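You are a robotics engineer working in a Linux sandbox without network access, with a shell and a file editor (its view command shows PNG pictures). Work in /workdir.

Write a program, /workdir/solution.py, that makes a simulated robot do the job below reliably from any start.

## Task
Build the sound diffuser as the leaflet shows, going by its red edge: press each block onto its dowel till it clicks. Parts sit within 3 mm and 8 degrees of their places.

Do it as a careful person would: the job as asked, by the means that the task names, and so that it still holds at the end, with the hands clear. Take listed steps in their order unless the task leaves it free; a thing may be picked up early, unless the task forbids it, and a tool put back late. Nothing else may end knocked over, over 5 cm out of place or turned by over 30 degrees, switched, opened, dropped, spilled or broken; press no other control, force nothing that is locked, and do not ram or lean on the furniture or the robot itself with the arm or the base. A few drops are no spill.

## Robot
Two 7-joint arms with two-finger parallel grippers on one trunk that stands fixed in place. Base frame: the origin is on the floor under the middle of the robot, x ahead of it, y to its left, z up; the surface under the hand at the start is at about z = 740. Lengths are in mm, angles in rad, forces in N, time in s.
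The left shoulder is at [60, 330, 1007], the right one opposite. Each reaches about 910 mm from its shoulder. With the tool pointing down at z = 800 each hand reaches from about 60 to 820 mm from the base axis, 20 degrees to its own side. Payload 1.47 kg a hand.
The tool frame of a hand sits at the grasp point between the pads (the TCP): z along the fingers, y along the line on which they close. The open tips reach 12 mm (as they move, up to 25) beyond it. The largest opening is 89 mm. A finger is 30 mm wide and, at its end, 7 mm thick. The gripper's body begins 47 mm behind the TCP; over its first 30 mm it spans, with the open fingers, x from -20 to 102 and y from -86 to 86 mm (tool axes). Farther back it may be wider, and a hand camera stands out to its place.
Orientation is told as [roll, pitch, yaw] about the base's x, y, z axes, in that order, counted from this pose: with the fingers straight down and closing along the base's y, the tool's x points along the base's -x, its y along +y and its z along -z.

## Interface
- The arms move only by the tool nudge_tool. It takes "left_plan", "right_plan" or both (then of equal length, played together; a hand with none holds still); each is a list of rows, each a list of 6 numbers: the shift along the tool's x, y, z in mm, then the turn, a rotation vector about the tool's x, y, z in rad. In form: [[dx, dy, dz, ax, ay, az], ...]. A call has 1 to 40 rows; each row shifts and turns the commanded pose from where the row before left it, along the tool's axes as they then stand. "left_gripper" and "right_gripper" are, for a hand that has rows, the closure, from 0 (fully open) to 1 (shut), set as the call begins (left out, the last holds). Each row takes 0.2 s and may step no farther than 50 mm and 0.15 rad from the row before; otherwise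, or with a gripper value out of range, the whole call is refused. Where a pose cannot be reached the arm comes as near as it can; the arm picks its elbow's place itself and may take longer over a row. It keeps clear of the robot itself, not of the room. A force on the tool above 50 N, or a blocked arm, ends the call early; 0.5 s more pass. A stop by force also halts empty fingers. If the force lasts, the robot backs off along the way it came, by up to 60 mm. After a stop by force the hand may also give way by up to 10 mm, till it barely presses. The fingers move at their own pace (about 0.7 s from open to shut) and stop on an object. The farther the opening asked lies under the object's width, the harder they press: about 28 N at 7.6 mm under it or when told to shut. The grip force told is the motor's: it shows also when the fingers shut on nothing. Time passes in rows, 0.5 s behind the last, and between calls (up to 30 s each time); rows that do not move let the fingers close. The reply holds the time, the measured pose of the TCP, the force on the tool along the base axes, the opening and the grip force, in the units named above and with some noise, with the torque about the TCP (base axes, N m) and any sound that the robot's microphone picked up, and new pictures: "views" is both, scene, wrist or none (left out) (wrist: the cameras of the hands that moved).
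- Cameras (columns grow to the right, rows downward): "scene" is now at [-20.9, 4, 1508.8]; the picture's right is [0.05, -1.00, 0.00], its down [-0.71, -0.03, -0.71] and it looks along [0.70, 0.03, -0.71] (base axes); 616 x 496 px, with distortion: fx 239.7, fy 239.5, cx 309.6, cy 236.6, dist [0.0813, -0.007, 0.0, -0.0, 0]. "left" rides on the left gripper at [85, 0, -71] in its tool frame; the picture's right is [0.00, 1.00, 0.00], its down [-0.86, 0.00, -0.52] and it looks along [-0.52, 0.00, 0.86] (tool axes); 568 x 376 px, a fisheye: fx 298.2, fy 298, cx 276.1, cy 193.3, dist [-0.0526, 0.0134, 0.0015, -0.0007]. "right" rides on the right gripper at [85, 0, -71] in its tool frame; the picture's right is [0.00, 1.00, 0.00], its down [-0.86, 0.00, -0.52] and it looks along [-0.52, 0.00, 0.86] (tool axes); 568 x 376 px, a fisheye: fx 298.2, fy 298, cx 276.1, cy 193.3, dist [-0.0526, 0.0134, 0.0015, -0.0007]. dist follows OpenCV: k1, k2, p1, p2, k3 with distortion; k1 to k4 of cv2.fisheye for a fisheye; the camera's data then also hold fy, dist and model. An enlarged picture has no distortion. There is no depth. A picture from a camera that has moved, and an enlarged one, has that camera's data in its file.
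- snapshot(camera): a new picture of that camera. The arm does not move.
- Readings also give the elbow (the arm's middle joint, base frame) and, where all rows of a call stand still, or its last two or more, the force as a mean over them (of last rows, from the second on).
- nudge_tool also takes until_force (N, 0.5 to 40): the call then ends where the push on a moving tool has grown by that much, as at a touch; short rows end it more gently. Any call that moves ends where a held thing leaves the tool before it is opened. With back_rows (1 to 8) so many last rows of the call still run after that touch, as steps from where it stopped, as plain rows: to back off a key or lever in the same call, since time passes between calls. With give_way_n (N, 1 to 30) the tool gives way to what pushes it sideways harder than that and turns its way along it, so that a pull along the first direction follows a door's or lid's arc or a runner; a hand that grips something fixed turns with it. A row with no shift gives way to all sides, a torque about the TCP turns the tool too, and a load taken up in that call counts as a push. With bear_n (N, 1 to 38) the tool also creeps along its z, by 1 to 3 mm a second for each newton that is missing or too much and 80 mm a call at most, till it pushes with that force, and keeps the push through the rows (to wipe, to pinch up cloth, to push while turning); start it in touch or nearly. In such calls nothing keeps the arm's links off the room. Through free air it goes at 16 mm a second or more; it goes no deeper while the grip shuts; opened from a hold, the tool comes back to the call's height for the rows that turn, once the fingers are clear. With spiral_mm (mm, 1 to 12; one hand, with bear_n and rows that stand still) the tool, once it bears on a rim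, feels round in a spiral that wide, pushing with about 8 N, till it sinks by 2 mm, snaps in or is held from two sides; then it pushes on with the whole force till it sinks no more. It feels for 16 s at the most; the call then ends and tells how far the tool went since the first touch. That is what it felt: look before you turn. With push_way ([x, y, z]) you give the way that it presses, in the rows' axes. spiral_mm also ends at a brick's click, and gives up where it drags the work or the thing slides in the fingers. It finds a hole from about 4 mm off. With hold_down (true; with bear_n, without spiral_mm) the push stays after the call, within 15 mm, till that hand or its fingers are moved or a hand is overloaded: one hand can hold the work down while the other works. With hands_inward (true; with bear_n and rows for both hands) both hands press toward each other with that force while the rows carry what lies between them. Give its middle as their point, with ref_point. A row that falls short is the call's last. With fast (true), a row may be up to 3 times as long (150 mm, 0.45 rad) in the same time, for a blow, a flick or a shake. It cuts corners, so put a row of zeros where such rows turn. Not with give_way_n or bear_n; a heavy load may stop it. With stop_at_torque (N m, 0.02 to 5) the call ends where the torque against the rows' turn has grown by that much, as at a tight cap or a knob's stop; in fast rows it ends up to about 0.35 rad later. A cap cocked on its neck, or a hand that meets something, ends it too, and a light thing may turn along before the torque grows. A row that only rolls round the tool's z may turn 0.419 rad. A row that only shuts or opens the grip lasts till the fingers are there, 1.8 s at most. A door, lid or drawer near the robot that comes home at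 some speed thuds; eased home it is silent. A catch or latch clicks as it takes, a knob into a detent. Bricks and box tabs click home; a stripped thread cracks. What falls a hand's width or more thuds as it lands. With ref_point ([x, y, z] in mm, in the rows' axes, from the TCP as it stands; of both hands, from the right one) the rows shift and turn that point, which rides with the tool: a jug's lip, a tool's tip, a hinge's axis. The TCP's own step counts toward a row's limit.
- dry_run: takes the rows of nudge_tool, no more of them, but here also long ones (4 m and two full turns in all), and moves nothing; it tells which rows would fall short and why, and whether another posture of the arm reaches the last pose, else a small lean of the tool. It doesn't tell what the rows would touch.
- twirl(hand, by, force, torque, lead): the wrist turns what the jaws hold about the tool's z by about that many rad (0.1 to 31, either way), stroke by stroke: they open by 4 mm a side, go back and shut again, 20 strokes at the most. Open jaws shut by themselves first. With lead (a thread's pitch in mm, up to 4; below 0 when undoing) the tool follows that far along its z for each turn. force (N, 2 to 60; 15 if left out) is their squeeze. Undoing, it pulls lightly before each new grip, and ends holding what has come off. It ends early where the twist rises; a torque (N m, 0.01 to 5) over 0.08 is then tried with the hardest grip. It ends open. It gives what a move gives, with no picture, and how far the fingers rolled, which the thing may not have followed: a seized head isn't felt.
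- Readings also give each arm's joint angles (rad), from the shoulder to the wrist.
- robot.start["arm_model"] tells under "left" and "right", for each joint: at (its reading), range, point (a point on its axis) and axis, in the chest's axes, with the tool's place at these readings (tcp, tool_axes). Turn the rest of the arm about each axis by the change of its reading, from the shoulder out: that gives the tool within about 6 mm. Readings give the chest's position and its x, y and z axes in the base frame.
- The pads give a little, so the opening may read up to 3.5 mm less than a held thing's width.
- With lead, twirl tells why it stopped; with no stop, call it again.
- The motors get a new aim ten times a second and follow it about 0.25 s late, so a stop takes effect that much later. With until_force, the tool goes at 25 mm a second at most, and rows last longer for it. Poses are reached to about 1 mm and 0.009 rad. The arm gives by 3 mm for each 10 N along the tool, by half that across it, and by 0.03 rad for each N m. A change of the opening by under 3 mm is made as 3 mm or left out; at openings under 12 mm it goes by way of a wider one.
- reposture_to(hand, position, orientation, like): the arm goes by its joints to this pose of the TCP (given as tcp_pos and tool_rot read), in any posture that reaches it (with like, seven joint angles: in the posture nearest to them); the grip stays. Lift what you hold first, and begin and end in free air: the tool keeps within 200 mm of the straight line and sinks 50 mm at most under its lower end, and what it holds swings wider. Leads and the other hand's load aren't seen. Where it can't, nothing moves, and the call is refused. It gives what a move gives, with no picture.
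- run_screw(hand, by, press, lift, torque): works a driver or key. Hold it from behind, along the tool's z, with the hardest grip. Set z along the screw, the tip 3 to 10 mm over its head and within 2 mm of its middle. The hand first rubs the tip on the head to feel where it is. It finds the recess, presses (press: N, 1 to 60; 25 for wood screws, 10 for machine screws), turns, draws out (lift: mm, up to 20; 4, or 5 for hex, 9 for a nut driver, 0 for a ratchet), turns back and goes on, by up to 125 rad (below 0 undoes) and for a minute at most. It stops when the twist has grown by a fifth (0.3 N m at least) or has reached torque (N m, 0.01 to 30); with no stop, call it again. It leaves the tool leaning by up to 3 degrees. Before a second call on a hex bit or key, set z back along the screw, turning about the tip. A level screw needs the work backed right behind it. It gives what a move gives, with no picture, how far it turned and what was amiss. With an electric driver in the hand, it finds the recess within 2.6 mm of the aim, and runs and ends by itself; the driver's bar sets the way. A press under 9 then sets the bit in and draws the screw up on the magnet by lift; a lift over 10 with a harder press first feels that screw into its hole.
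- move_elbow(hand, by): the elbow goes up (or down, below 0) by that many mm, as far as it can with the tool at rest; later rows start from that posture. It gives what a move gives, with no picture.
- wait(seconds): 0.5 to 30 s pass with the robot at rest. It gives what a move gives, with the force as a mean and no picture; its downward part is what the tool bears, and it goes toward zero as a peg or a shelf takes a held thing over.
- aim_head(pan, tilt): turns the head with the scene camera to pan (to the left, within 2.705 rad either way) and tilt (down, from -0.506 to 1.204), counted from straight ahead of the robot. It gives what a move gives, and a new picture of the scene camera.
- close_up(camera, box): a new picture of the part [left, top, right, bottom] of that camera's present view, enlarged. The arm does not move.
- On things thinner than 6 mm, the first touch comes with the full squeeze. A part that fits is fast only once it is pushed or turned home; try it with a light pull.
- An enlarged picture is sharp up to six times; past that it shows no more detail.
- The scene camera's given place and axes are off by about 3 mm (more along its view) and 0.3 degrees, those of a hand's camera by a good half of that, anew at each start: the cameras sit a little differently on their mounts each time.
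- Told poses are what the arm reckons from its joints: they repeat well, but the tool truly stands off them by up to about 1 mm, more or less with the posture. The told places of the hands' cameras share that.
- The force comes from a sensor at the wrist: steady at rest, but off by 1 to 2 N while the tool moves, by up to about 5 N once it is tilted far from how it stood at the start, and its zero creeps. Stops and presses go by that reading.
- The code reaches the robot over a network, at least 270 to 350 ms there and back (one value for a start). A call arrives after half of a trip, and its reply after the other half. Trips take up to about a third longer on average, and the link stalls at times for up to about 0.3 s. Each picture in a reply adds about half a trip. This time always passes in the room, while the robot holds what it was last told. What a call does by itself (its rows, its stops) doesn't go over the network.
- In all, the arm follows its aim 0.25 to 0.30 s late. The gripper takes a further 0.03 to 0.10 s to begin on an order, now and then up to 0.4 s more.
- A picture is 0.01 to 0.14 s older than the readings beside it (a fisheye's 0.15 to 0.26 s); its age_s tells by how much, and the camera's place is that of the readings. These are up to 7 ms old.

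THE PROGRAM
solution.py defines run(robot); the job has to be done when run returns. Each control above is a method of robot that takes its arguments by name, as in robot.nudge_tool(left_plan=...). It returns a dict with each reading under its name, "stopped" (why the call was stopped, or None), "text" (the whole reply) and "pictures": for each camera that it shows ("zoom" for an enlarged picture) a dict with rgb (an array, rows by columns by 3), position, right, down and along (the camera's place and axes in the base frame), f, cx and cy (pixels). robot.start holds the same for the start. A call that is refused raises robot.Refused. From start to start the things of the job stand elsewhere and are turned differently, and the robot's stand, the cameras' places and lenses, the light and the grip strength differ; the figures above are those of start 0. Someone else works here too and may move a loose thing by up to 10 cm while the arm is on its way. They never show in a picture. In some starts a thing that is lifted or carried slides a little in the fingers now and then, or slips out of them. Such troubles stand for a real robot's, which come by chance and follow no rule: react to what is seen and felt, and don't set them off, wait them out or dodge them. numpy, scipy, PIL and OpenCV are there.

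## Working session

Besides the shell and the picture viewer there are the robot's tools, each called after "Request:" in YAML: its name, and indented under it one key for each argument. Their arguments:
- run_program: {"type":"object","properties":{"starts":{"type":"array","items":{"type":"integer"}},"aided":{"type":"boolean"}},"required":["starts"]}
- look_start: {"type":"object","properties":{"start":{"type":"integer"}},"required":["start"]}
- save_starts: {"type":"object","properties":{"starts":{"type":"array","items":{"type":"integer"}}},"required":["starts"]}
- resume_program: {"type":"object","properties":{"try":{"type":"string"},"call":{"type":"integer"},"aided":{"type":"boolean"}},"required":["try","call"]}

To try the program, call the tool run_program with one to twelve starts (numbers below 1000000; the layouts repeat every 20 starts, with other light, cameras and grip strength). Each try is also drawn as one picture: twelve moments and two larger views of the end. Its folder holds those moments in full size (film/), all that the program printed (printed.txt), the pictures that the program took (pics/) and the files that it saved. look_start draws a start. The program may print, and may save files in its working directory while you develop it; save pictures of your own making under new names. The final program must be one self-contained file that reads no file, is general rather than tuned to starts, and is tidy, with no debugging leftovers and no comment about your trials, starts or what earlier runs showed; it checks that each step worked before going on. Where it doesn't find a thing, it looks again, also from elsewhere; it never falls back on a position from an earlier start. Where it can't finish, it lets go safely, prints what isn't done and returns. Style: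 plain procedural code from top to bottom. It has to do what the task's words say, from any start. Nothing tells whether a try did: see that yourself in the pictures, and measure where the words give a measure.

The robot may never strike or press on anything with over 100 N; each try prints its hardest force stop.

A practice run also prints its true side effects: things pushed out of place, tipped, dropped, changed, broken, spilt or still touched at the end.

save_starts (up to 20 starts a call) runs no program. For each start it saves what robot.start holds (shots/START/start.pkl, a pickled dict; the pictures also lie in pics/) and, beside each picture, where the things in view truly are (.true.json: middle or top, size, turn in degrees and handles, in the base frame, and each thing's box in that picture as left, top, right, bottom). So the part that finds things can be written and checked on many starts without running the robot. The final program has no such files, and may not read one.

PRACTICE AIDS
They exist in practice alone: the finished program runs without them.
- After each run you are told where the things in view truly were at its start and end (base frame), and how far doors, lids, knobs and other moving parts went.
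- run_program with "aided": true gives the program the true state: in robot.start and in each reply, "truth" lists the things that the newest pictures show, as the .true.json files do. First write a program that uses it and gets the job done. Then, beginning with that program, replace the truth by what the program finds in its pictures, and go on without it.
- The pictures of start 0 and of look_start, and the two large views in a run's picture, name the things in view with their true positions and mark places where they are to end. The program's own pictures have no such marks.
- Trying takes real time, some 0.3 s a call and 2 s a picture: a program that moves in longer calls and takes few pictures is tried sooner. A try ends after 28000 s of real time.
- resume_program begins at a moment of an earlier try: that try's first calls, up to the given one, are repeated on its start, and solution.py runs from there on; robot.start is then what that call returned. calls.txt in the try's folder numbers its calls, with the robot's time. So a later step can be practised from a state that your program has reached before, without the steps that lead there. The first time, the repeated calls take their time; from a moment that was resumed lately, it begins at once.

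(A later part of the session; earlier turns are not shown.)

Request:
run_program:
  starts: [0,3,17,19]
  aided: true

```text
start 0: the program ran to its end; ended at 52 s after 22 calls; force stops 0; side effects: none; picture: runs/006_start0/film.png
truly, at the start (base frame, mm): diffuser backing panel middle [616.0, -50.0, 765.0], turned -90.0 degrees; tall diffuser block middle [815.0, 156.0, 771.0], turned -71.0 degrees; tall diffuser block middle [796.0, -227.0, 771.0], turned 73.0 degrees; tall diffuser block middle [759.0, 182.0, 804.0], turned -90.0 degrees; tall diffuser block middle [790.0, -301.0, 771.0], turned -81.0 degrees; high diffuser block middle [705.0, 111.0, 771.0], turned 31.0 degrees; high diffuser block middle [729.0, -214.0, 771.0], turned -94.0 degrees; high diffuser block middle [731.0, 241.0, 771.0], turned -70.0 degrees; high diffuser block middle [674.0, -308.0, 771.0], turned 109.0 degrees; low diffuser block middle [651.0, -379.0, 771.0], turned 176.0 degrees; low diffuser block middle [739.0, 319.0, 771.0], turned 70.0 degrees; low diffuser block middle [575.0, 117.0, 771.0], turned 36.0 degrees; low diffuser block middle [610.0, -224.0, 771.0], turned -148.0 degrees; short diffuser block middle [592.0, 224.0, 767.0], turned 80.0 degrees; short diffuser block middle [575.0, -285.0, 767.0], turned 170.0 degrees; short diffuser block middle [626.0, 286.0, 767.0], turned -178.0 degrees
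truly, at the end (base frame, mm): diffuser backing panel middle [616.0, -50.0, 765.0], turned -90.0 degrees; tall diffuser block middle [815.0, 156.0, 771.0], turned -71.0 degrees; tall diffuser block middle [796.0, -227.0, 771.0], turned 73.0 degrees; tall diffuser block middle [759.0, 182.0, 804.0], turned -90.0 degrees; tall diffuser block middle [790.0, -301.0, 771.0], turned -81.0 degrees; high diffuser block middle [705.0, 111.0, 771.0], turned 31.0 degrees; high diffuser block middle [729.0, -214.0, 771.0], turned -94.0 degrees; high diffuser block middle [731.0, 241.0, 771.0], turned -70.0 degrees; high diffuser block middle [674.0, -308.0, 771.0], turned 109.0 degrees; low diffuser block middle [651.0, -379.0, 771.0], turned 176.0 degrees; low diffuser block middle [739.0, 319.0, 771.0], turned 70.0 degrees; low diffuser block middle [575.0, 117.0, 771.0], turned 36.0 degrees; low diffuser block middle [610.0, -224.0, 771.0], turned -148.0 degrees; short diffuser block middle [592.0, 224.0, 767.0], turned 80.0 degrees; short diffuser block middle [625.0, -89.0, 785.0], turned 90.0 degrees; short diffuser block middle [626.0, 286.0, 767.0], turned -178.0 degrees
1, 'right_gripper': 0.4} real 1.7 sim 23.9 None
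       [625.1, -88.9, 803.8] [0.002, -0.004, -3.14] [-0.1, -0.1, -0.2] [0.03, -0.01, -0.01] 52.8 [] 
nudge_tool {'right_plan': 2} real 0.7 sim 25.3 None
   err [-0.8   0.1  -0.13] [ 0.     -0.004   0.0016] q [0.408, 0.559, -0.002, 1.515, 0.0, 1.065, 0.405] F [0.2, 0.0, 0.2] w 52.8 0.1
jump real 2.3 sim 4.3 dq 2.91 like [-0.19  0.02  0.    2.5   1.14  1.3  -2.5 ] got [-0.16  0.02 -0.03  2.5   1.14  1.3  -2.51] [ 0.   0.2 -0.1] None
nudge_tool {'right_plan': 3, 'views': 'scene'} real 2.2 sim 31.1 None
   err [ 0.  -0.1 -0.6] [-0.002   0.0046 -0.0025] q [-0.157, 0.325, -0.016, 2.456, 1.241, 1.194, -2.754] F [-2.2, -1.0, 0.1] w 52.8 0.1
nudge_tool {'right_plan': 3} real 0.9 sim 32.9 None
   err [-0.8 -0.4  0.9] [-0.004  -0.0009 -0.0032] q [-0.164, 0.009, -0.031, 2.505, 1.136, 1.297, -2.501] F [-1.5, -0.4, -0.6] w 52.8 0.0
jump real 0.7 sim 1.5 dq 0.33 like [-0.15  0.25  0.    2.18  0.84  1.55 -2.56] got [-0.15  0.25 -0.    2.18  0.84  1.54 -2.57] [-0.3 -0.1 -0.5] None
nudge_tool {'right_plan': 3, 'views': 'scene'} real 1.4 sim 35.9 None
   err [0.2 0.1 0.2] [0.0027 0.0013 0.0016] q [-0.145, 0.497, 0.014, 2.157, 0.869, 1.391, -2.723] F [-1.3, -0.7, 0.2] w 52.8 0.1
nudge_tool {'right_plan': 3} real 1.1 sim 37.5 None
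   err [-0.6  0.   1.2] [-0.002  -0.0004 -0.0015] q [-0.164, 0.248, 0.014, 2.18, 0.84, 1.543, -2.559] F [-1.8, -0.3, 0.0] w 52.8 0.0
jump real 4.8 sim 7.0 dq 5.30 like [ 0.65  0.56  0.    1.68 -0.46  1.91  2.74] got [ 0.66  0.56 -0.01  1.68 -0.46  1.91  2.74] [-0.7 -0.1  0.3] None
nudge_tool {'right_plan': 3, 'views': 'scene'} real 2.0 sim 46.0 None
   err [ 0.7  0.7 -0.7] [0.0008 0.0017 0.0008] q [0.654, 0.75, -0.017, 1.684, -0.442, 1.73, 2.812] F [0.5, -1.2, 1.1] w 52.8 0.2
nudge_tool {'right_plan': 3} real 1.1 sim 47.7 None
   err [-0.7 -0.6  0.7] [0.0072 0.0013 0.0004] q [0.675, 0.555, -0.031, 1.688, -0.452, 1.901, 2.726] F [0.4, -1.6, 1.5] w 52.8 0.1
jump real 1.0 sim 1.4 dq 0.29 like [ 0.78  0.38  0.    1.98 -0.69  1.69  2.62] got [ 0.75  0.38  0.04  1.98 -0.7   1.7   2.62] [ 0.3 -0.2 -0.1] None
nudge_tool {'right_plan': 3, 'views': 'scene'} real 1.8 sim 50.6 None
   err [ 0.3 -0.1  0. ] [-0.001  -0.     -0.0006] q [0.777, 0.597, -0.012, 1.972, -0.693, 1.522, 2.737] F [0.3, -1.3, 1.8] w 52.8 0.1
nudge_tool {'right_plan': 3} real 1.3 sim 52.3 None
   err [-0.8  0.1 -0.3] [-0.      0.      0.0044] q [0.796, 0.377, -0.01, 1.986, -0.689, 1.684, 2.613] F [-0.2, -1.5, 1.1] w 52.8 0.1
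1798383310.4702075

start 3: the program ran to its end; ended at 47 s after 22 calls; force stops 0; side effects: none; picture: runs/006_start3/film.png
truly, at the start (base frame, mm): diffuser backing panel middle [616.0, -50.0, 765.0], turned -90.0 degrees; tall diffuser block middle [743.0, 128.0, 771.0], turned -143.0 degrees; tall diffuser block middle [785.0, -162.0, 771.0], turned 94.0 degrees; tall diffuser block middle [803.0, 200.0, 771.0], turned -14.0 degrees; tall diffuser block middle [784.0, -310.0, 771.0], turned 74.0 degrees; high diffuser block middle [674.0, 124.0, 771.0], turned 46.0 degrees; high diffuser block middle [684.0, -210.0, 792.0], turned -90.0 degrees; high diffuser block middle [683.0, 234.0, 771.0], turned -1.0 degrees; high diffuser block middle [684.0, -282.0, 792.0], turned -90.0 degrees; low diffuser block middle [697.0, -417.0, 771.0], turned -80.0 degrees; low diffuser block middle [634.0, 308.0, 771.0], turned 133.0 degrees; low diffuser block middle [595.0, 120.0, 771.0], turned 120.0 degrees; low diffuser block middle [590.0, -224.0, 771.0], turned 92.0 degrees; short diffuser block middle [609.0, 182.0, 767.0], turned -90.0 degrees; short diffuser block middle [566.0, -297.0, 767.0], turned 49.0 degrees; short diffuser block middle [551.0, 297.0, 767.0], turned 175.0 degrees
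truly, at the end (base frame, mm): diffuser backing panel middle [617.0, -50.0, 765.0], turned -90.0 degrees; tall diffuser block middle [743.0, 128.0, 771.0], turned -143.0 degrees; tall diffuser block middle [785.0, -162.0, 771.0], turned 94.0 degrees; tall diffuser block middle [803.0, 200.0, 771.0], turned -14.0 degrees; tall diffuser block middle [784.0, -310.0, 771.0], turned 75.0 degrees; high diffuser block middle [674.0, 124.0, 771.0], turned 46.0 degrees; high diffuser block middle [684.0, -210.0, 792.0], turned -90.0 degrees; high diffuser block middle [683.0, 234.0, 771.0], turned -1.0 degrees; high diffuser block middle [684.0, -282.0, 792.0], turned -90.0 degrees; low diffuser block middle [697.0, -417.0, 771.0], turned -80.0 degrees; low diffuser block middle [634.0, 308.0, 771.0], turned 133.0 degrees; low diffuser block middle [595.0, 120.0, 771.0], turned 121.0 degrees; low diffuser block middle [590.0, -224.0, 771.0], turned 92.0 degrees; short diffuser block middle [609.0, 182.0, 767.0], turned -90.0 degrees; short diffuser block middle [625.0, -89.0, 786.0], turned -1.0 degrees; short diffuser block middle [551.0, 297.0, 767.0], turned 175.0 degrees
right_plan': 1, 'right_gripper': 0.4} real 1.6 sim 19.0 None
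       [624.4, -88.1, 809.8] [0.004, 0.004, 3.142] [0.1, -0.1, 0.1] [0.01, 0.01, 0.0] 52.8 [] 
nudge_tool {'right_plan': 2} real 0.8 sim 20.4 None
   err [-0.4  -0.1  -0.13] [0.003  0.007  0.0004] q [0.407, 0.567, -0.003, 1.499, 0.009, 1.08, 0.4] F [0.0, -0.1, 0.3] w 52.8 0.0
jump real 2.6 sim 4.3 dq 2.90 like [-0.19  0.02  0.    2.5   1.14  1.3  -2.5 ] got [-0.2   0.01  0.    2.5   1.13  1.3  -2.5 ] [-0.5 -0.1  0.7] None
nudge_tool {'right_plan': 3, 'views': 'scene'} real 1.9 sim 26.2 None
   err [ 1.   0.2 -0.8] [ 0.007  -0.0013  0.0039] q [-0.194, 0.333, 0.019, 2.45, 1.236, 1.192, -2.761] F [0.1, -0.4, 0.2] w 52.8 0.0
nudge_tool {'right_plan': 3} real 1.0 sim 27.9 None
   err [-1.   0.3  0.1] [-0.004   0.0018 -0.0058] q [-0.199, 0.009, 0.007, 2.508, 1.14, 1.293, -2.499] F [0.0, -0.3, 0.2] w 52.8 0.1
jump real 0.9 sim 1.5 dq 0.33 like [-0.15  0.25  0.    2.18  0.84  1.55 -2.56] got [-0.18  0.25  0.03  2.17  0.83  1.54 -2.56] [0.3 0.3 0.5] None
nudge_tool {'right_plan': 3, 'views': 'scene'} real 1.4 sim 30.9 None
   err [ 0.2 -0.5 -0.8] [ 0.0046 -0.0028 -0.0023] q [-0.148, 0.496, 0.014, 2.162, 0.874, 1.386, -2.73] F [0.2, -0.4, 0.4] w 52.8 0.1
nudge_tool {'right_plan': 3} real 1.2 sim 32.5 None
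   err [-0.7  0.9  0.8] [-0.0062 -0.0008  0.0002] q [-0.162, 0.244, 0.017, 2.183, 0.84, 1.538, -2.555] F [0.1, -0.5, 0.4] w 52.8 0.1
jump real 4.5 sim 7.0 dq 5.29 like [ 0.65  0.56  0.    1.68 -0.46  1.91  2.74] got [ 0.68  0.56 -0.04  1.68 -0.45  1.9   2.73] [-0.1  0.2 -0.4] None
nudge_tool {'right_plan': 3, 'views': 'scene'} real 2.1 sim 41.0 None
   err [-0.2 -0.7  0.4] [-0.0063  0.0054 -0.0011] q [0.649, 0.752, -0.012, 1.682, -0.443, 1.74, 2.813] F [0.0, 0.0, 0.3] w 52.8 0.2
nudge_tool {'right_plan': 3} real 1.0 sim 42.6 None
   err [-0.6  0.2  0.6] [ 0.0071 -0.0012  0.0018] q [0.672, 0.555, -0.024, 1.688, -0.454, 1.899, 2.73] F [0.2, -0.1, 0.3] w 52.8 0.0
jump real 0.8 sim 1.4 dq 0.29 like [ 0.78  0.38  0.    1.98 -0.69  1.69  2.62] got [ 0.78  0.38 -0.    1.98 -0.69  1.69  2.62] [-0.3  0.   0.1] None
nudge_tool {'right_plan': 3, 'views': 'scene'} real 1.7 sim 45.5 None
   err [ 0.  -0.4 -0.4] [-0.001   0.0045  0.0045] q [0.775, 0.597, -0.009, 1.974, -0.696, 1.52, 2.733] F [-0.1, -0.1, 0.2] w 52.8 0.2
nudge_tool {'right_plan': 3} real 1.1 sim 47.2 None
   err [-0.5 -0.1  0.2] [-0.      0.0023  0.002 ] q [0.792, 0.38, -0.01, 1.981, -0.686, 1.689, 2.611] F [0.2, 0.0, 0.1] w 52.8 0.1
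1798383304.6165576

start 17: the program ran to its end; ended at 48 s after 22 calls; force stops 1, the hardest at 50 N; side effects: none; picture: runs/006_start17/film.png
truly, at the start (base frame, mm): diffuser backing panel middle [616.0, -50.0, 765.0], turned -90.0 degrees; tall diffuser block middle [802.0, 80.0, 771.0], turned 10.0 degrees; tall diffuser block middle [759.0, -174.0, 771.0], turned 150.0 degrees; tall diffuser block middle [759.0, 182.0, 804.0], turned -90.0 degrees; tall diffuser block middle [799.0, -294.0, 771.0], turned -33.0 degrees; high diffuser block middle [684.0, 110.0, 792.0], turned -90.0 degrees; high diffuser block middle [742.0, -111.0, 771.0], turned -25.0 degrees; high diffuser block middle [698.0, 191.0, 771.0], turned -134.0 degrees; high diffuser block middle [684.0, -282.0, 792.0], turned -90.0 degrees; low diffuser block middle [635.0, -349.0, 771.0], turned 128.0 degrees; low diffuser block middle [724.0, 319.0, 771.0], turned 96.0 degrees; low diffuser block middle [612.0, 120.0, 771.0], turned 114.0 degrees; low diffuser block middle [609.0, -210.0, 779.0], turned -90.0 degrees; short diffuser block middle [609.0, 182.0, 767.0], turned -90.0 degrees; short diffuser block middle [609.0, -282.0, 767.0], turned -90.0 degrees; short diffuser block middle [586.0, 272.0, 767.0], turned 135.0 degrees
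truly, at the end (base frame, mm): diffuser backing panel middle [617.0, -50.0, 765.0], turned -90.0 degrees; tall diffuser block middle [802.0, 80.0, 771.0], turned 10.0 degrees; tall diffuser block middle [759.0, -174.0, 771.0], turned 150.0 degrees; tall diffuser block middle [759.0, 182.0, 804.0], turned -90.0 degrees; tall diffuser block middle [799.0, -294.0, 771.0], turned -33.0 degrees; high diffuser block middle [684.0, 110.0, 792.0], turned -90.0 degrees; high diffuser block middle [742.0, -111.0, 771.0], turned -25.0 degrees; high diffuser block middle [698.0, 191.0, 771.0], turned -134.0 degrees; high diffuser block middle [684.0, -282.0, 792.0], turned -90.0 degrees; low diffuser block middle [635.0, -349.0, 771.0], turned 128.0 degrees; low diffuser block middle [724.0, 319.0, 771.0], turned 96.0 degrees; low diffuser block middle [612.0, 120.0, 771.0], turned 114.0 degrees; low diffuser block middle [609.0, -210.0, 779.0], turned -90.0 degrees; short diffuser block middle [609.0, 182.0, 767.0], turned -90.0 degrees; short diffuser block middle [625.0, -89.0, 785.0], turned 180.0 degrees; short diffuser block middle [586.0, 272.0, 767.0], turned 135.0 degrees
.1, 0.0, 0.0] [0.0, -0.01, 0.0] 52.8 ['stops so far: 1, the hardest at 50 N'] ['stopped', 'text', 'time', 'stops so far', 'truth', 'pictures']
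nudge_tool {'right_plan': 2} real 0.9 sim 21.2 None
   err [ -6.5   -2.   -24.13] [-0.012   0.017   0.0037] q [0.408, 0.583, -0.002, 1.541, -0.003, 1.038, 0.405] F [0.1, 0.0, 0.5] w 52.8 0.1
jump real 3.2 sim 4.3 dq 2.91 like [-0.19  0.02  0.    2.5   1.14  1.3  -2.5 ] got [-0.16  0.02 -0.04  2.5   1.13  1.3  -2.5 ] [ 0.3 -0.3  0. ] None
nudge_tool {'right_plan': 3, 'views': 'scene'} real 2.1 sim 26.9 None
   err [ 0.2  0.2 -0.4] [ 0.001  -0.005   0.0018] q [-0.152, 0.326, -0.023, 2.456, 1.244, 1.197, -2.766] F [2.1, -0.2, -0.8] w 52.8 0.0
nudge_tool {'right_plan': 3} real 1.2 sim 28.6 None
   err [-0.5  0.2  0.4] [ 0.001   0.0041 -0.0034] q [-0.159, 0.016, -0.037, 2.503, 1.14, 1.3, -2.499] F [1.9, 0.1, -1.1] w 52.8 0.0
jump real 1.0 sim 1.4 dq 0.33 like [-0.15  0.25  0.    2.18  0.84  1.55 -2.56] got [-0.14  0.26 -0.01  2.18  0.84  1.55 -2.57] [ 0.   0.4 -0.4] None
nudge_tool {'right_plan': 3, 'views': 'scene'} real 1.8 sim 31.6 None
   err [ 0.1 -0.7  0. ] [-0.0005 -0.0012  0.0018] q [-0.14, 0.496, 0.009, 2.157, 0.869, 1.391, -2.724] F [1.4, 0.1, -0.5] w 52.8 0.1
nudge_tool {'right_plan': 3} real 0.8 sim 33.2 None
   err [-0.6  0.3  0.2] [-0.0036 -0.0017  0.0016] q [-0.157, 0.248, 0.009, 2.182, 0.84, 1.543, -2.562] F [1.3, 0.1, -0.5] w 52.8 0.1
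jump real 4.0 sim 6.9 dq 5.30 like [ 0.65  0.56  0.    1.68 -0.46  1.91  2.74] got [ 0.67  0.56 -0.02  1.68 -0.45  1.9   2.73] [-0.4  0.1 -0.2] None
nudge_tool {'right_plan': 3, 'views': 'scene'} real 2.2 sim 41.5 None
   err [ 0.5 -0.8  0.6] [-0.0062 -0.0016 -0.0066] q [0.667, 0.75, -0.035, 1.682, -0.433, 1.733, 2.81] F [0.0, -0.6, 0.1] w 52.8 0.0
nudge_tool {'right_plan': 3} real 1.2 sim 43.2 None
   err [-0.4 -0.1 -0.4] [0.0055 0.     0.006 ] q [0.661, 0.557, -0.012, 1.689, -0.457, 1.899, 2.733] F [0.0, -0.6, -0.2] w 52.8 0.1
jump real 1.0 sim 1.3 dq 0.29 like [ 0.78  0.38  0.    1.98 -0.69  1.69  2.61] got [ 0.78  0.39  0.    1.98 -0.69  1.69  2.61] [ 0.4  0.4 -0.6] None
nudge_tool {'right_plan': 3, 'views': 'scene'} real 1.7 sim 46.0 None
   err [ 0.1 -0.4  0.4] [-0.005  -0.0041  0.0034] q [0.775, 0.597, -0.007, 1.976, -0.7, 1.525, 2.742] F [0.3, -0.7, -0.4] w 52.8 0.1
nudge_tool {'right_plan': 3} real 1.3 sim 47.7 None
   err [-0.4 -0.7  0.6] [0.006  0.0009 0.0006] q [0.787, 0.375, -0.007, 1.984, -0.688, 1.684, 2.611] F [0.4, -1.1, -0.7] w 52.8 0.0
1798383310.0342598

start 19: the program ran to its end; ended at 54 s after 22 calls; force stops 1, the hardest at 50 N; side effects: none; picture: runs/006_start19/film.png
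truly, at the start (base frame, mm): diffuser backing panel middle [614.0, -47.0, 765.0], turned -90.0 degrees; tall diffuser block middle [766.0, 138.0, 771.0], turned -5.0 degrees; tall diffuser block middle [766.0, -101.0, 771.0], turned 77.0 degrees; tall diffuser block middle [821.0, 224.0, 771.0], turned -20.0 degrees; tall diffuser block middle [755.0, -280.0, 804.0], turned -90.0 degrees; high diffuser block middle [681.0, 124.0, 771.0], turned 78.0 degrees; high diffuser block middle [680.0, -207.0, 792.0], turned -90.0 degrees; high diffuser block middle [684.0, 185.0, 792.0], turned -90.0 degrees; high diffuser block middle [669.0, -288.0, 771.0], turned 26.0 degrees; low diffuser block middle [707.0, -356.0, 771.0], turned 40.0 degrees; low diffuser block middle [739.0, 263.0, 771.0], turned 125.0 degrees; low diffuser block middle [617.0, 130.0, 771.0], turned 105.0 degrees; low diffuser block middle [616.0, -191.0, 771.0], turned 162.0 degrees; short diffuser block middle [566.0, 198.0, 767.0], turned 93.0 degrees; short diffuser block middle [605.0, -279.0, 767.0], turned -90.0 degrees; short diffuser block middle [600.0, 273.0, 767.0], turned -32.0 degrees
truly, at the end (base frame, mm): diffuser backing panel middle [614.0, -46.0, 765.0], turned -90.0 degrees; tall diffuser block middle [766.0, 138.0, 771.0], turned -5.0 degrees; tall diffuser block middle [766.0, -101.0, 771.0], turned 76.0 degrees; tall diffuser block middle [822.0, 224.0, 771.0], turned -20.0 degrees; tall diffuser block middle [755.0, -280.0, 804.0], turned -90.0 degrees; high diffuser block middle [681.0, 124.0, 771.0], turned 93.0 degrees; high diffuser block middle [681.0, -207.0, 792.0], turned -90.0 degrees; high diffuser block middle [684.0, 185.0, 792.0], turned -90.0 degrees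; high diffuser block middle [687.0, -285.0, 771.0], turned 32.0 degrees; low diffuser block middle [707.0, -356.0, 771.0], turned 40.0 degrees; low diffuser block middle [739.0, 263.0, 771.0], turned 125.0 degrees; low diffuser block middle [618.0, 130.0, 771.0], turned 105.0 degrees; low diffuser block middle [616.0, -191.0, 771.0], turned 161.0 degrees; short diffuser block middle [566.0, 198.0, 767.0], turned 93.0 degrees; short diffuser block middle [623.0, -279.0, 767.0], turned -93.0 degrees; short diffuser block middle [600.0, 273.0, 767.0], turned -32.0 degrees
.4, 0.2] [-0.07, -0.04, -0.01] 52.8 ['stops so far: 1, the hardest at 50 N'] ['stopped', 'text', 'time', 'stops so far', 'truth', 'pictures']
nudge_tool {'right_plan': 2} real 1.8 sim 25.6 None
   err [ -1.4   -2.4  -20.43] [ 0.005  -0.002   0.0004] q [0.401, 0.572, 0.007, 1.552, 0.0, 1.012, 0.408] F [-0.6, -0.2, -0.6] w 53.3 0.1
jump real 2.8 sim 5.2 dq 2.91 like [-0.19  0.02  0.    2.5   1.14  1.3  -2.5 ] got [-0.16  0.02 -0.03  2.5   1.14  1.3  -2.5 ] [0.2 0.4 0.5] None
nudge_tool {'right_plan': 3, 'views': 'scene'} real 2.2 sim 32.3 None
   err [ 0.7 -0.8 -0.7] [ 0.001  -0.0032  0.0034] q [-0.161, 0.33, -0.014, 2.452, 1.237, 1.197, -2.765] F [-0.2, -0.2, -0.1] w 53.3 0.0
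nudge_tool {'right_plan': 3} real 1.0 sim 34.0 None
   err [-1.1  0.4  0.6] [-0.002  -0.0014 -0.0071] q [-0.166, 0.007, -0.026, 2.51, 1.143, 1.293, -2.503] F [-0.5, -0.1, 0.1] w 53.3 0.0
jump real 1.1 sim 1.5 dq 0.33 like [-0.15  0.25  0.    2.18  0.84  1.55 -2.56] got [-0.15  0.25 -0.    2.18  0.84  1.54 -2.57] [0.  0.6 0.3] None
nudge_tool {'right_plan': 3, 'views': 'scene'} real 1.7 sim 37.1 None
   err [-0.4 -1.  -0.7] [ 0.0009  0.0029 -0.0019] q [-0.148, 0.494, 0.016, 2.162, 0.869, 1.386, -2.723] F [-0.6, -0.3, 0.0] w 53.3 0.0
nudge_tool {'right_plan': 3} real 1.0 sim 38.9 None
   err [-0.3  0.7  0.3] [-0.0003 -0.0017  0.0029] q [-0.166, 0.253, 0.017, 2.178, 0.84, 1.543, -2.562] F [-0.8, -0.2, 0.0] w 53.3 0.0
jump real 4.8 sim 7.1 dq 5.30 like [ 0.65  0.56  0.    1.68 -0.46  1.91  2.74] got [ 0.68  0.56 -0.03  1.68 -0.45  1.9   2.73] [-0.1  0.6 -0.3] None
nudge_tool {'right_plan': 3, 'views': 'scene'} real 2.3 sim 47.5 None
   err [ 0.2 -0.7  0.6] [-0.0022  0.0025 -0.0033] q [0.644, 0.749, -0.007, 1.684, -0.443, 1.738, 2.815] F [-0.1, 0.5, 0.4] w 53.3 0.1
nudge_tool {'right_plan': 3} real 1.1 sim 49.2 None
   err [-1.1 -0.3  0.1] [ 0.0028  0.0012 -0.002 ] q [0.667, 0.56, -0.021, 1.682, -0.452, 1.906, 2.733] F [-0.4, 0.4, 0.3] w 53.3 0.0
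jump real 1.2 sim 1.5 dq 0.30 like [ 0.78  0.38  0.    1.98 -0.69  1.69  2.61] got [ 0.78  0.38  0.    1.98 -0.69  1.69  2.62] [-0.4  0.2 -0.4] None
nudge_tool {'right_plan': 3, 'views': 'scene'} real 1.8 sim 52.2 None
   err [ 1.  -0.4 -0.1] [-0.001  -0.0009 -0.0018] q [0.773, 0.599, -0.009, 1.97, -0.695, 1.524, 2.738] F [-0.2, 0.5, 0.5] w 53.3 0.0
nudge_tool {'right_plan': 3} real 1.2 sim 54.0 None
   err [-0.7  0.2  0. ] [0.004  0.     0.0004] q [0.791, 0.377, -0.009, 1.983, -0.686, 1.686, 2.613] F [-0.4, 0.3, 0.2] w 53.3 0.1
1798383308.2157028
```

```bash
cd /workdir; ls runs; sed 's/ F \[.*//' runs/006*/printed.txt | cut -c1-330; for d in runs/00[789]*; do echo $d; head -1 $d/printed.txt; tail -1 $d/printed.txt; grep -A2 -E "bear_n|until_force" $d/printed.txt | cut -c1-420; done
```

```text
002_start1
003_start0
004_start0
005_start0
006_start0
006_start17
006_start19
006_start3
1798383262.802564
jump real 3.7 sim 5.3 dq 3.97 like [-0.88 -0.62  0.    2.5  -0.    1.27 -1.52] got [-0.85 -0.62 -0.03  2.5  -0.02  1.26 -1.5 ] [0.1 0.1 0.1] None
jump real 1.6 sim 2.8 dq 1.50 like [ 0.09  0.23  0.    1.96  0.    0.95 -1.31] got [ 0.1   0.23 -0.01  1.96  0.    0.95 -1.31] [ 0.7  0.9 -0.2] None
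nudge_tool {'right_plan': 3, 'right_gripper': 0.4} real 1.1 sim 9.7 None
   err [-1.3  -1.1   0.17] [0.0023 0.0016 0.0003] q [0.091, 0.417, -0.007, 2.056, 0.007, 0.67, -1.318]
nudge_tool {'right_plan': 1, 'right_gripper': 1} real 1.7 sim 11.7 None
nudge_tool {'right_plan': 3} real 2.2 sim 13.2 None
   err [-1.    0.   -0.33] [0.0023 0.0016 0.0003] q [0.087, 0.243, 0.0, 1.981, 0.002, 0.92, -1.311]
jump real 3.2 sim 3.0 dq 1.72 like [0.41 0.56 0.   1.51 0.   1.07 0.41] got [ 0.41  0.56 -0.01  1.51  0.    1.07  0.41] [-0.3  0.3  0.4] None
nudge_tool {'right_plan': 2} real 1.4 sim 17.5 None
   err [0.7  0.1  0.67] [0.005  0.002  0.0004] q [0.405, 0.651, -0.002, 1.566, 0.009, 0.923, 0.4]
nudge_tool {'right_plan': 2, 'bear_n': 32, 'spiral_mm': 3} real 9.8 sim 22.6 stopped in row 2 (right hand): it sank and bears again, or is held from two sides; the commanded pose is now the measured one
       [623.7, -89.0, 803.8] [0.002, -0.004, -3.14] [-0.8, -0.5, -0.1] [0.01, -0.1, -0.02] 38.1 ['the right tool went since the first touch: [-1.7, -1.5, -7.8]', 'heard: snap', 'stopped in row 2 (right hand): it sank and bears again, or is held from two sides; the commanded pose is now the measured one'] ['stopped', 'text', 'tim
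nudge_tool {'right_plan': 1, 'right_gripper': 0.4} real 1.7 sim 23.9 None
       [625.1, -88.9, 803.8] [0.002, -0.004, -3.14] [-0.1, -0.1, -0.2] [0.03, -0.01, -0.01] 52.8 [] 
nudge_tool {'right_plan': 2} real 0.7 sim 25.3 None
   err [-0.8   0.1  -0.13] [ 0.     -0.004   0.0016] q [0.408, 0.559, -0.002, 1.515, 0.0, 1.065, 0.405]
jump real 2.3 sim 4.3 dq 2.91 like [-0.19  0.02  0.    2.5   1.14  1.3  -2.5 ] got [-0.16  0.02 -0.03  2.5   1.14  1.3  -2.51] [ 0.   0.2 -0.1] None
nudge_tool {'right_plan': 3, 'views': 'scene'} real 2.2 sim 31.1 None
   err [ 0.  -0.1 -0.6] [-0.002   0.0046 -0.0025] q [-0.157, 0.325, -0.016, 2.456, 1.241, 1.194, -2.754]
nudge_tool {'right_plan': 3} real 0.9 sim 32.9 None
   err [-0.8 -0.4  0.9] [-0.004  -0.0009 -0.0032] q [-0.164, 0.009, -0.031, 2.505, 1.136, 1.297, -2.501]
jump real 0.7 sim 1.5 dq 0.33 like [-0.15  0.25  0.    2.18  0.84  1.55 -2.56] got [-0.15  0.25 -0.    2.18  0.84  1.54 -2.57] [-0.3 -0.1 -0.5] None
nudge_tool {'right_plan': 3, 'views': 'scene'} real 1.4 sim 35.9 None
   err [0.2 0.1 0.2] [0.0027 0.0013 0.0016] q [-0.145, 0.497, 0.014, 2.157, 0.869, 1.391, -2.723]
nudge_tool {'right_plan': 3} real 1.1 sim 37.5 None
   err [-0.6  0.   1.2] [-0.002  -0.0004 -0.0015] q [-0.164, 0.248, 0.014, 2.18, 0.84, 1.543, -2.559]
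jump real 4.8 sim 7.0 dq 5.30 like [ 0.65  0.56  0.    1.68 -0.46  1.91  2.74] got [ 0.66  0.56 -0.01  1.68 -0.46  1.91  2.74] [-0.7 -0.1  0.3] None
nudge_tool {'right_plan': 3, 'views': 'scene'} real 2.0 sim 46.0 None
   err [ 0.7  0.7 -0.7] [0.0008 0.0017 0.0008] q [0.654, 0.75, -0.017, 1.684, -0.442, 1.73, 2.812]
nudge_tool {'right_plan': 3} real 1.1 sim 47.7 None
   err [-0.7 -0.6  0.7] [0.0072 0.0013 0.0004] q [0.675, 0.555, -0.031, 1.688, -0.452, 1.901, 2.726]
jump real 1.0 sim 1.4 dq 0.29 like [ 0.78  0.38  0.    1.98 -0.69  1.69  2.62] got [ 0.75  0.38  0.04  1.98 -0.7   1.7   2.62] [ 0.3 -0.2 -0.1] None
nudge_tool {'right_plan': 3, 'views': 'scene'} real 1.8 sim 50.6 None
   err [ 0.3 -0.1  0. ] [-0.001  -0.     -0.0006] q [0.777, 0.597, -0.012, 1.972, -0.693, 1.522, 2.737]
nudge_tool {'right_plan': 3} real 1.3 sim 52.3 None
   err [-0.8  0.1 -0.3] [-0.      0.      0.0044] q [0.796, 0.377, -0.01, 1.986, -0.689, 1.684, 2.613]
1798383310.4702075
1798383264.6646292
jump real 1.9 sim 2.7 dq 1.58 like [-0.88 -0.62  0.    2.5  -0.    1.27 -1.52] got [-0.86 -0.62 -0.02  2.5  -0.01  1.26 -1.51] [-0.1 -0.2 -0.2] None
jump real 1.7 sim 2.5 dq 1.23 like [ 0.09  0.34  0.    1.81 -0.    0.99 -1.48] got [ 0.08  0.34  0.01  1.82 -0.    0.99 -1.48] [ 0.4 -0.5 -0.1] None
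nudge_tool {'right_plan': 3, 'right_gripper': 0.4} real 1.3 sim 6.9 stopped in row 3 (right hand): the force on the tool passed its limit at 50 N (the readings are from after the stop); the commanded pose is now the measured one
   err [-0.2   0.7  12.37] [-0.002  -0.002  -0.0002] q [0.077, 0.485, 0.012, 1.901, -0.01, 0.754, -1.475]
nudge_tool {'right_plan': 1, 'right_gripper': 1} real 1.2 sim 8.1 None
nudge_tool {'right_plan': 2} real 1.5 sim 9.5 None
   err [0.8  0.5  0.57] [-0.002   0.004  -0.0002] q [0.07, 0.353, 0.021, 1.82, -0.01, 0.972, -1.477]
jump real 2.8 sim 3.2 dq 1.88 like [ 0.41  0.56  0.    1.51 -0.    1.07  0.41] got [ 0.41  0.56 -0.    1.5   0.    1.08  0.4 ] [0.1 0.4 0.6] None
nudge_tool {'right_plan': 2} real 1.5 sim 13.9 None
   err [ 0.7  -0.6   1.77] [ 0.     -0.003   0.0006] q [0.407, 0.648, -0.003, 1.571, 0.0, 0.92, 0.405]
nudge_tool {'right_plan': 15, 'bear_n': 32, 'give_way_n': 2} real 7.6 sim 17.8 None
       [627.5, -88.3, 804.4] [0.002, 0.019, 3.14] [-1.9, -2.2, 30.8] [0.11, 0.19, 0.03] 37.9 ['heard: snap', 'stops so far: 1, the hardest at 50 N'] ['stopped', 'text', 'time', 'heard', 'stops so far', 'truth', 'pictures']
nudge_tool {'right_plan': 1, 'right_gripper': 0.4} real 3.3 sim 19.8 None
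       [627.4, -88.4, 804.3] [0.0, 0.017, 3.14] [-0.1, 0.0, 0.0] [0.0, -0.01, 0.0] 52.8 ['stops so far: 1, the hardest at 50 N'] ['stopped', 'text', 'time', 'stops so far', 'truth', 'pictures']
nudge_tool {'right_plan': 2} real 0.9 sim 21.2 None
   err [ -6.5   -2.   -24.13] [-0.012   0.017   0.0037] q [0.408, 0.583, -0.002, 1.541, -0.003, 1.038, 0.405]
jump real 3.2 sim 4.3 dq 2.91 like [-0.19  0.02  0.    2.5   1.14  1.3  -2.5 ] got [-0.16  0.02 -0.04  2.5   1.13  1.3  -2.5 ] [ 0.3 -0.3  0. ] None
nudge_tool {'right_plan': 3, 'views': 'scene'} real 2.1 sim 26.9 None
   err [ 0.2  0.2 -0.4] [ 0.001  -0.005   0.0018] q [-0.152, 0.326, -0.023, 2.456, 1.244, 1.197, -2.766]
nudge_tool {'right_plan': 3} real 1.2 sim 28.6 None
   err [-0.5  0.2  0.4] [ 0.001   0.0041 -0.0034] q [-0.159, 0.016, -0.037, 2.503, 1.14, 1.3, -2.499]
jump real 1.0 sim 1.4 dq 0.33 like [-0.15  0.25  0.    2.18  0.84  1.55 -2.56] got [-0.14  0.26 -0.01  2.18  0.84  1.55 -2.57] [ 0.   0.4 -0.4] None
nudge_tool {'right_plan': 3, 'views': 'scene'} real 1.8 sim 31.6 None
   err [ 0.1 -0.7  0. ] [-0.0005 -0.0012  0.0018] q [-0.14, 0.496, 0.009, 2.157, 0.869, 1.391, -2.724]
nudge_tool {'right_plan': 3} real 0.8 sim 33.2 None
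   err [-0.6  0.3  0.2] [-0.0036 -0.0017  0.0016] q [-0.157, 0.248, 0.009, 2.182, 0.84, 1.543, -2.562]
jump real 4.0 sim 6.9 dq 5.30 like [ 0.65  0.56  0.    1.68 -0.46  1.91  2.74] got [ 0.67  0.56 -0.02  1.68 -0.45  1.9   2.73] [-0.4  0.1 -0.2] None
nudge_tool {'right_plan': 3, 'views': 'scene'} real 2.2 sim 41.5 None
   err [ 0.5 -0.8  0.6] [-0.0062 -0.0016 -0.0066] q [0.667, 0.75, -0.035, 1.682, -0.433, 1.733, 2.81]
nudge_tool {'right_plan': 3} real 1.2 sim 43.2 None
   err [-0.4 -0.1 -0.4] [0.0055 0.     0.006 ] q [0.661, 0.557, -0.012, 1.689, -0.457, 1.899, 2.733]
jump real 1.0 sim 1.3 dq 0.29 like [ 0.78  0.38  0.    1.98 -0.69  1.69  2.61] got [ 0.78  0.39  0.    1.98 -0.69  1.69  2.61] [ 0.4  0.4 -0.6] None
nudge_tool {'right_plan': 3, 'views': 'scene'} real 1.7 sim 46.0 None
   err [ 0.1 -0.4  0.4] [-0.005  -0.0041  0.0034] q [0.775, 0.597, -0.007, 1.976, -0.7, 1.525, 2.742]
nudge_tool {'right_plan': 3} real 1.3 sim 47.7 None
   err [-0.4 -0.7  0.6] [0.006  0.0009 0.0006] q [0.787, 0.375, -0.007, 1.984, -0.688, 1.684, 2.611]
1798383310.0342598
1798383262.5264766
jump real 3.9 sim 5.4 dq 3.97 like [-0.88 -0.62  0.    2.5   0.    1.27 -1.52] got [-0.86 -0.62 -0.02  2.5  -0.01  1.27 -1.51] [-0.2 -0.1 -0.2] None
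jump real 2.4 sim 3.0 dq 1.51 like [ 0.09  0.32  0.    1.83  0.    0.99 -1.48] got [ 0.09  0.32  0.    1.83  0.    0.98 -1.48] [ 0.4  0.4 -0.6] None
nudge_tool {'right_plan': 3, 'right_gripper': 0.4} real 1.6 sim 9.9 None
   err [ 8.3  -0.5  18.37] [-0.002  -0.025  -0.0002] q [0.084, 0.478, 0.009, 1.901, -0.01, 0.74, -1.471]
nudge_tool {'right_plan': 1, 'right_gripper': 1} real 2.9 sim 11.5 stopped in row 1 (right hand): the force on the tool passed its limit at 50 N (the readings are from after the stop); the commanded pose is now the measured one
nudge_tool {'right_plan': 2} real 1.9 sim 12.9 None
   err [ 0.   -0.7  -0.13] [-0.003   0.002  -0.0032] q [0.077, 0.339, 0.019, 1.841, -0.012, 0.963, -1.466]
jump real 1.6 sim 3.3 dq 1.88 like [0.41 0.56 0.   1.51 0.   1.07 0.41] got [ 0.41  0.56  0.    1.5  -0.    1.08  0.41] [-0.4  0.4  0.3] None
nudge_tool {'right_plan': 2} real 0.9 sim 18.4 None
   err [ 1.4  -0.4   0.57] [-0.     -0.003  -0.0004] q [0.407, 0.649, 0.003, 1.573, -0.003, 0.918, 0.412]
nudge_tool {'right_plan': 10, 'bear_n': 32} real 3.4 sim 21.9 None
       [624.2, -82.3, 795.3] [0.003, 0.001, -3.138] [-16.2, -5.5, 31.6] [-0.29, 0.45, -0.04] 17.7 ['stops so far: 1, the hardest at 50 N'] ['stopped', 'text', 'time', 'stops so far', 'truth', 'pictures']
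nudge_tool {'right_plan': 1, 'right_gripper': 0.4} real 2.9 sim 24.3 None
       [624.5, -83.3, 795.6] [0.005, -0.002, -3.14] [0.4, -1.4, 0.2] [-0.07, -0.04, -0.01] 52.8 ['stops so far: 1, the hardest at 50 N'] ['stopped', 'text', 'time', 'stops so far', 'truth', 'pictures']
nudge_tool {'right_plan': 2} real 1.8 sim 25.6 None
   err [ -1.4   -2.4  -20.43] [ 0.005  -0.002   0.0004] q [0.401, 0.572, 0.007, 1.552, 0.0, 1.012, 0.408]
jump real 2.8 sim 5.2 dq 2.91 like [-0.19  0.02  0.    2.5   1.14  1.3  -2.5 ] got [-0.16  0.02 -0.03  2.5   1.14  1.3  -2.5 ] [0.2 0.4 0.5] None
nudge_tool {'right_plan': 3, 'views': 'scene'} real 2.2 sim 32.3 None
   err [ 0.7 -0.8 -0.7] [ 0.001  -0.0032  0.0034] q [-0.161, 0.33, -0.014, 2.452, 1.237, 1.197, -2.765]
nudge_tool {'right_plan': 3} real 1.0 sim 34.0 None
   err [-1.1  0.4  0.6] [-0.002  -0.0014 -0.0071] q [-0.166, 0.007, -0.026, 2.51, 1.143, 1.293, -2.503]
jump real 1.1 sim 1.5 dq 0.33 like [-0.15  0.25  0.    2.18  0.84  1.55 -2.56] got [-0.15  0.25 -0.    2.18  0.84  1.54 -2.57] [0.  0.6 0.3] None
nudge_tool {'right_plan': 3, 'views': 'scene'} real 1.7 sim 37.1 None
   err [-0.4 -1.  -0.7] [ 0.0009  0.0029 -0.0019] q [-0.148, 0.494, 0.016, 2.162, 0.869, 1.386, -2.723]
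nudge_tool {'right_plan': 3} real 1.0 sim 38.9 None
   err [-0.3  0.7  0.3] [-0.0003 -0.0017  0.0029] q [-0.166, 0.253, 0.017, 2.178, 0.84, 1.543, -2.562]
jump real 4.8 sim 7.1 dq 5.30 like [ 0.65  0.56  0.    1.68 -0.46  1.91  2.74] got [ 0.68  0.56 -0.03  1.68 -0.45  1.9   2.73] [-0.1  0.6 -0.3] None
nudge_tool {'right_plan': 3, 'views': 'scene'} real 2.3 sim 47.5 None
   err [ 0.2 -0.7  0.6] [-0.0022  0.0025 -0.0033] q [0.644, 0.749, -0.007, 1.684, -0.443, 1.738, 2.815]
nudge_tool {'right_plan': 3} real 1.1 sim 49.2 None
   err [-1.1 -0.3  0.1] [ 0.0028  0.0012 -0.002 ] q [0.667, 0.56, -0.021, 1.682, -0.452, 1.906, 2.733]
jump real 1.2 sim 1.5 dq 0.30 like [ 0.78  0.38  0.    1.98 -0.69  1.69  2.61] got [ 0.78  0.38  0.    1.98 -0.69  1.69  2.62] [-0.4  0.2 -0.4] None
nudge_tool {'right_plan': 3, 'views': 'scene'} real 1.8 sim 52.2 None
   err [ 1.  -0.4 -0.1] [-0.001  -0.0009 -0.0018] q [0.773, 0.599, -0.009, 1.97, -0.695, 1.524, 2.738]
nudge_tool {'right_plan': 3} real 1.2 sim 54.0 None
   err [-0.7  0.2  0. ] [0.004  0.     0.0004] q [0.791, 0.377, -0.009, 1.983, -0.686, 1.686, 2.613]
1798383308.2157028
1798383263.67326
jump real 1.8 sim 2.7 dq 1.56 like [-0.88 -0.62  0.    2.5  -0.    1.26 -1.52] got [-0.86 -0.62 -0.02  2.5  -0.01  1.26 -1.51] [-0.8  0.1 -0.3] None
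jump real 2.0 sim 2.8 dq 1.63 like [ 0.07  0.2   0.    2.01 -0.    0.94 -0.79] got [ 0.07  0.2  -0.    2.    0.    0.94 -0.78] [ 0.6  0.2 -0.4] None
nudge_tool {'right_plan': 3, 'right_gripper': 0.4} real 1.2 sim 7.1 None
   err [0.2  0.4  0.37] [-0.0011 -0.0043  0.0054] q [0.066, 0.391, 0.0, 2.096, -0.002, 0.649, -0.794]
nudge_tool {'right_plan': 1, 'right_gripper': 1} real 1.4 sim 8.8 None
nudge_tool {'right_plan': 3} real 1.5 sim 10.4 None
   err [-0.5  -0.2  -0.33] [-0.0013 -0.0015 -0.0036] q [0.061, 0.211, 0.003, 2.023, -0.002, 0.906, -0.785]
jump real 2.6 sim 2.4 dq 1.19 like [ 0.41  0.56  0.    1.51 -0.    1.07  0.41] got [ 0.41  0.56 -0.01  1.5   0.01  1.07  0.4 ] [ 0.6  0.3 -0.1] None
nudge_tool {'right_plan': 2} real 1.9 sim 14.2 None
   err [-0.8  -0.3   0.37] [-0.004  -0.004   0.0004] q [0.415, 0.646, -0.01, 1.578, 0.002, 0.916, 0.407]
nudge_tool {'right_plan': 19, 'until_force': 32} real 5.8 sim 17.8 stopped in row 14 (right hand): the force on the tool changed by as much as was asked; the commanded pose now lies on the row's line, as far along as the tool got
   err [ 0.6  -0.7  30.07] [-0.004  -0.004   0.0004] q [0.414, 0.661, -0.01, 1.574, 0.002, 0.906, 0.405]
       [625.6, -88.2, 809.2] [0.004, 0.004, 3.142] [0.1, -0.8, -0.4] [0.01, 0.02, 0.0] 38.0 ["stopped in row 14 (right hand): the force on the tool changed by as much as was asked; the commanded pose now lies on the row's line, as far along as the tool got"] ['stopped', 'text', 'time', 'stopped in row 14 (right hand)', 'truth', 
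nudge_tool {'right_plan': 1, 'right_gripper': 0.4} real 1.6 sim 19.0 None
       [624.4, -88.1, 809.8] [0.004, 0.004, 3.142] [0.1, -0.1, 0.1] [0.01, 0.01, 0.0] 52.8 [] 
nudge_tool {'right_plan': 2} real 0.8 sim 20.4 None
   err [-0.4  -0.1  -0.13] [0.003  0.007  0.0004] q [0.407, 0.567, -0.003, 1.499, 0.009, 1.08, 0.4]
jump real 2.6 sim 4.3 dq 2.90 like [-0.19  0.02  0.    2.5   1.14  1.3  -2.5 ] got [-0.2   0.01  0.    2.5   1.13  1.3  -2.5 ] [-0.5 -0.1  0.7] None
nudge_tool {'right_plan': 3, 'views': 'scene'} real 1.9 sim 26.2 None
   err [ 1.   0.2 -0.8] [ 0.007  -0.0013  0.0039] q [-0.194, 0.333, 0.019, 2.45, 1.236, 1.192, -2.761]
nudge_tool {'right_plan': 3} real 1.0 sim 27.9 None
   err [-1.   0.3  0.1] [-0.004   0.0018 -0.0058] q [-0.199, 0.009, 0.007, 2.508, 1.14, 1.293, -2.499]
jump real 0.9 sim 1.5 dq 0.33 like [-0.15  0.25  0.    2.18  0.84  1.55 -2.56] got [-0.18  0.25  0.03  2.17  0.83  1.54 -2.56] [0.3 0.3 0.5] None
nudge_tool {'right_plan': 3, 'views': 'scene'} real 1.4 sim 30.9 None
   err [ 0.2 -0.5 -0.8] [ 0.0046 -0.0028 -0.0023] q [-0.148, 0.496, 0.014, 2.162, 0.874, 1.386, -2.73]
nudge_tool {'right_plan': 3} real 1.2 sim 32.5 None
   err [-0.7  0.9  0.8] [-0.0062 -0.0008  0.0002] q [-0.162, 0.244, 0.017, 2.183, 0.84, 1.538, -2.555]
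jump real 4.5 sim 7.0 dq 5.29 like [ 0.65  0.56  0.    1.68 -0.46  1.91  2.74] got [ 0.68  0.56 -0.04  1.68 -0.45  1.9   2.73] [-0.1  0.2 -0.4] None
nudge_tool {'right_plan': 3, 'views': 'scene'} real 2.1 sim 41.0 None
   err [-0.2 -0.7  0.4] [-0.0063  0.0054 -0.0011] q [0.649, 0.752, -0.012, 1.682, -0.443, 1.74, 2.813]
nudge_tool {'right_plan': 3} real 1.0 sim 42.6 None
   err [-0.6  0.2  0.6] [ 0.0071 -0.0012  0.0018] q [0.672, 0.555, -0.024, 1.688, -0.454, 1.899, 2.73]
jump real 0.8 sim 1.4 dq 0.29 like [ 0.78  0.38  0.    1.98 -0.69  1.69  2.62] got [ 0.78  0.38 -0.    1.98 -0.69  1.69  2.62] [-0.3  0.   0.1] None
nudge_tool {'right_plan': 3, 'views': 'scene'} real 1.7 sim 45.5 None
   err [ 0.  -0.4 -0.4] [-0.001   0.0045  0.0045] q [0.775, 0.597, -0.009, 1.974, -0.696, 1.52, 2.733]
nudge_tool {'right_plan': 3} real 1.1 sim 47.2 None
   err [-0.5 -0.1  0.2] [-0.      0.0023  0.002 ] q [0.792, 0.38, -0.01, 1.981, -0.686, 1.689, 2.611]
1798383304.6165576
runs/00[789]*head: cannot open 'runs/00[789]*/printed.txt' for reading: No such file or directory
tail: cannot open 'runs/00[789]*/printed.txt' for reading: No such file or directory
grep: runs/00[789]*/printed.txt: No such file or directory
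```

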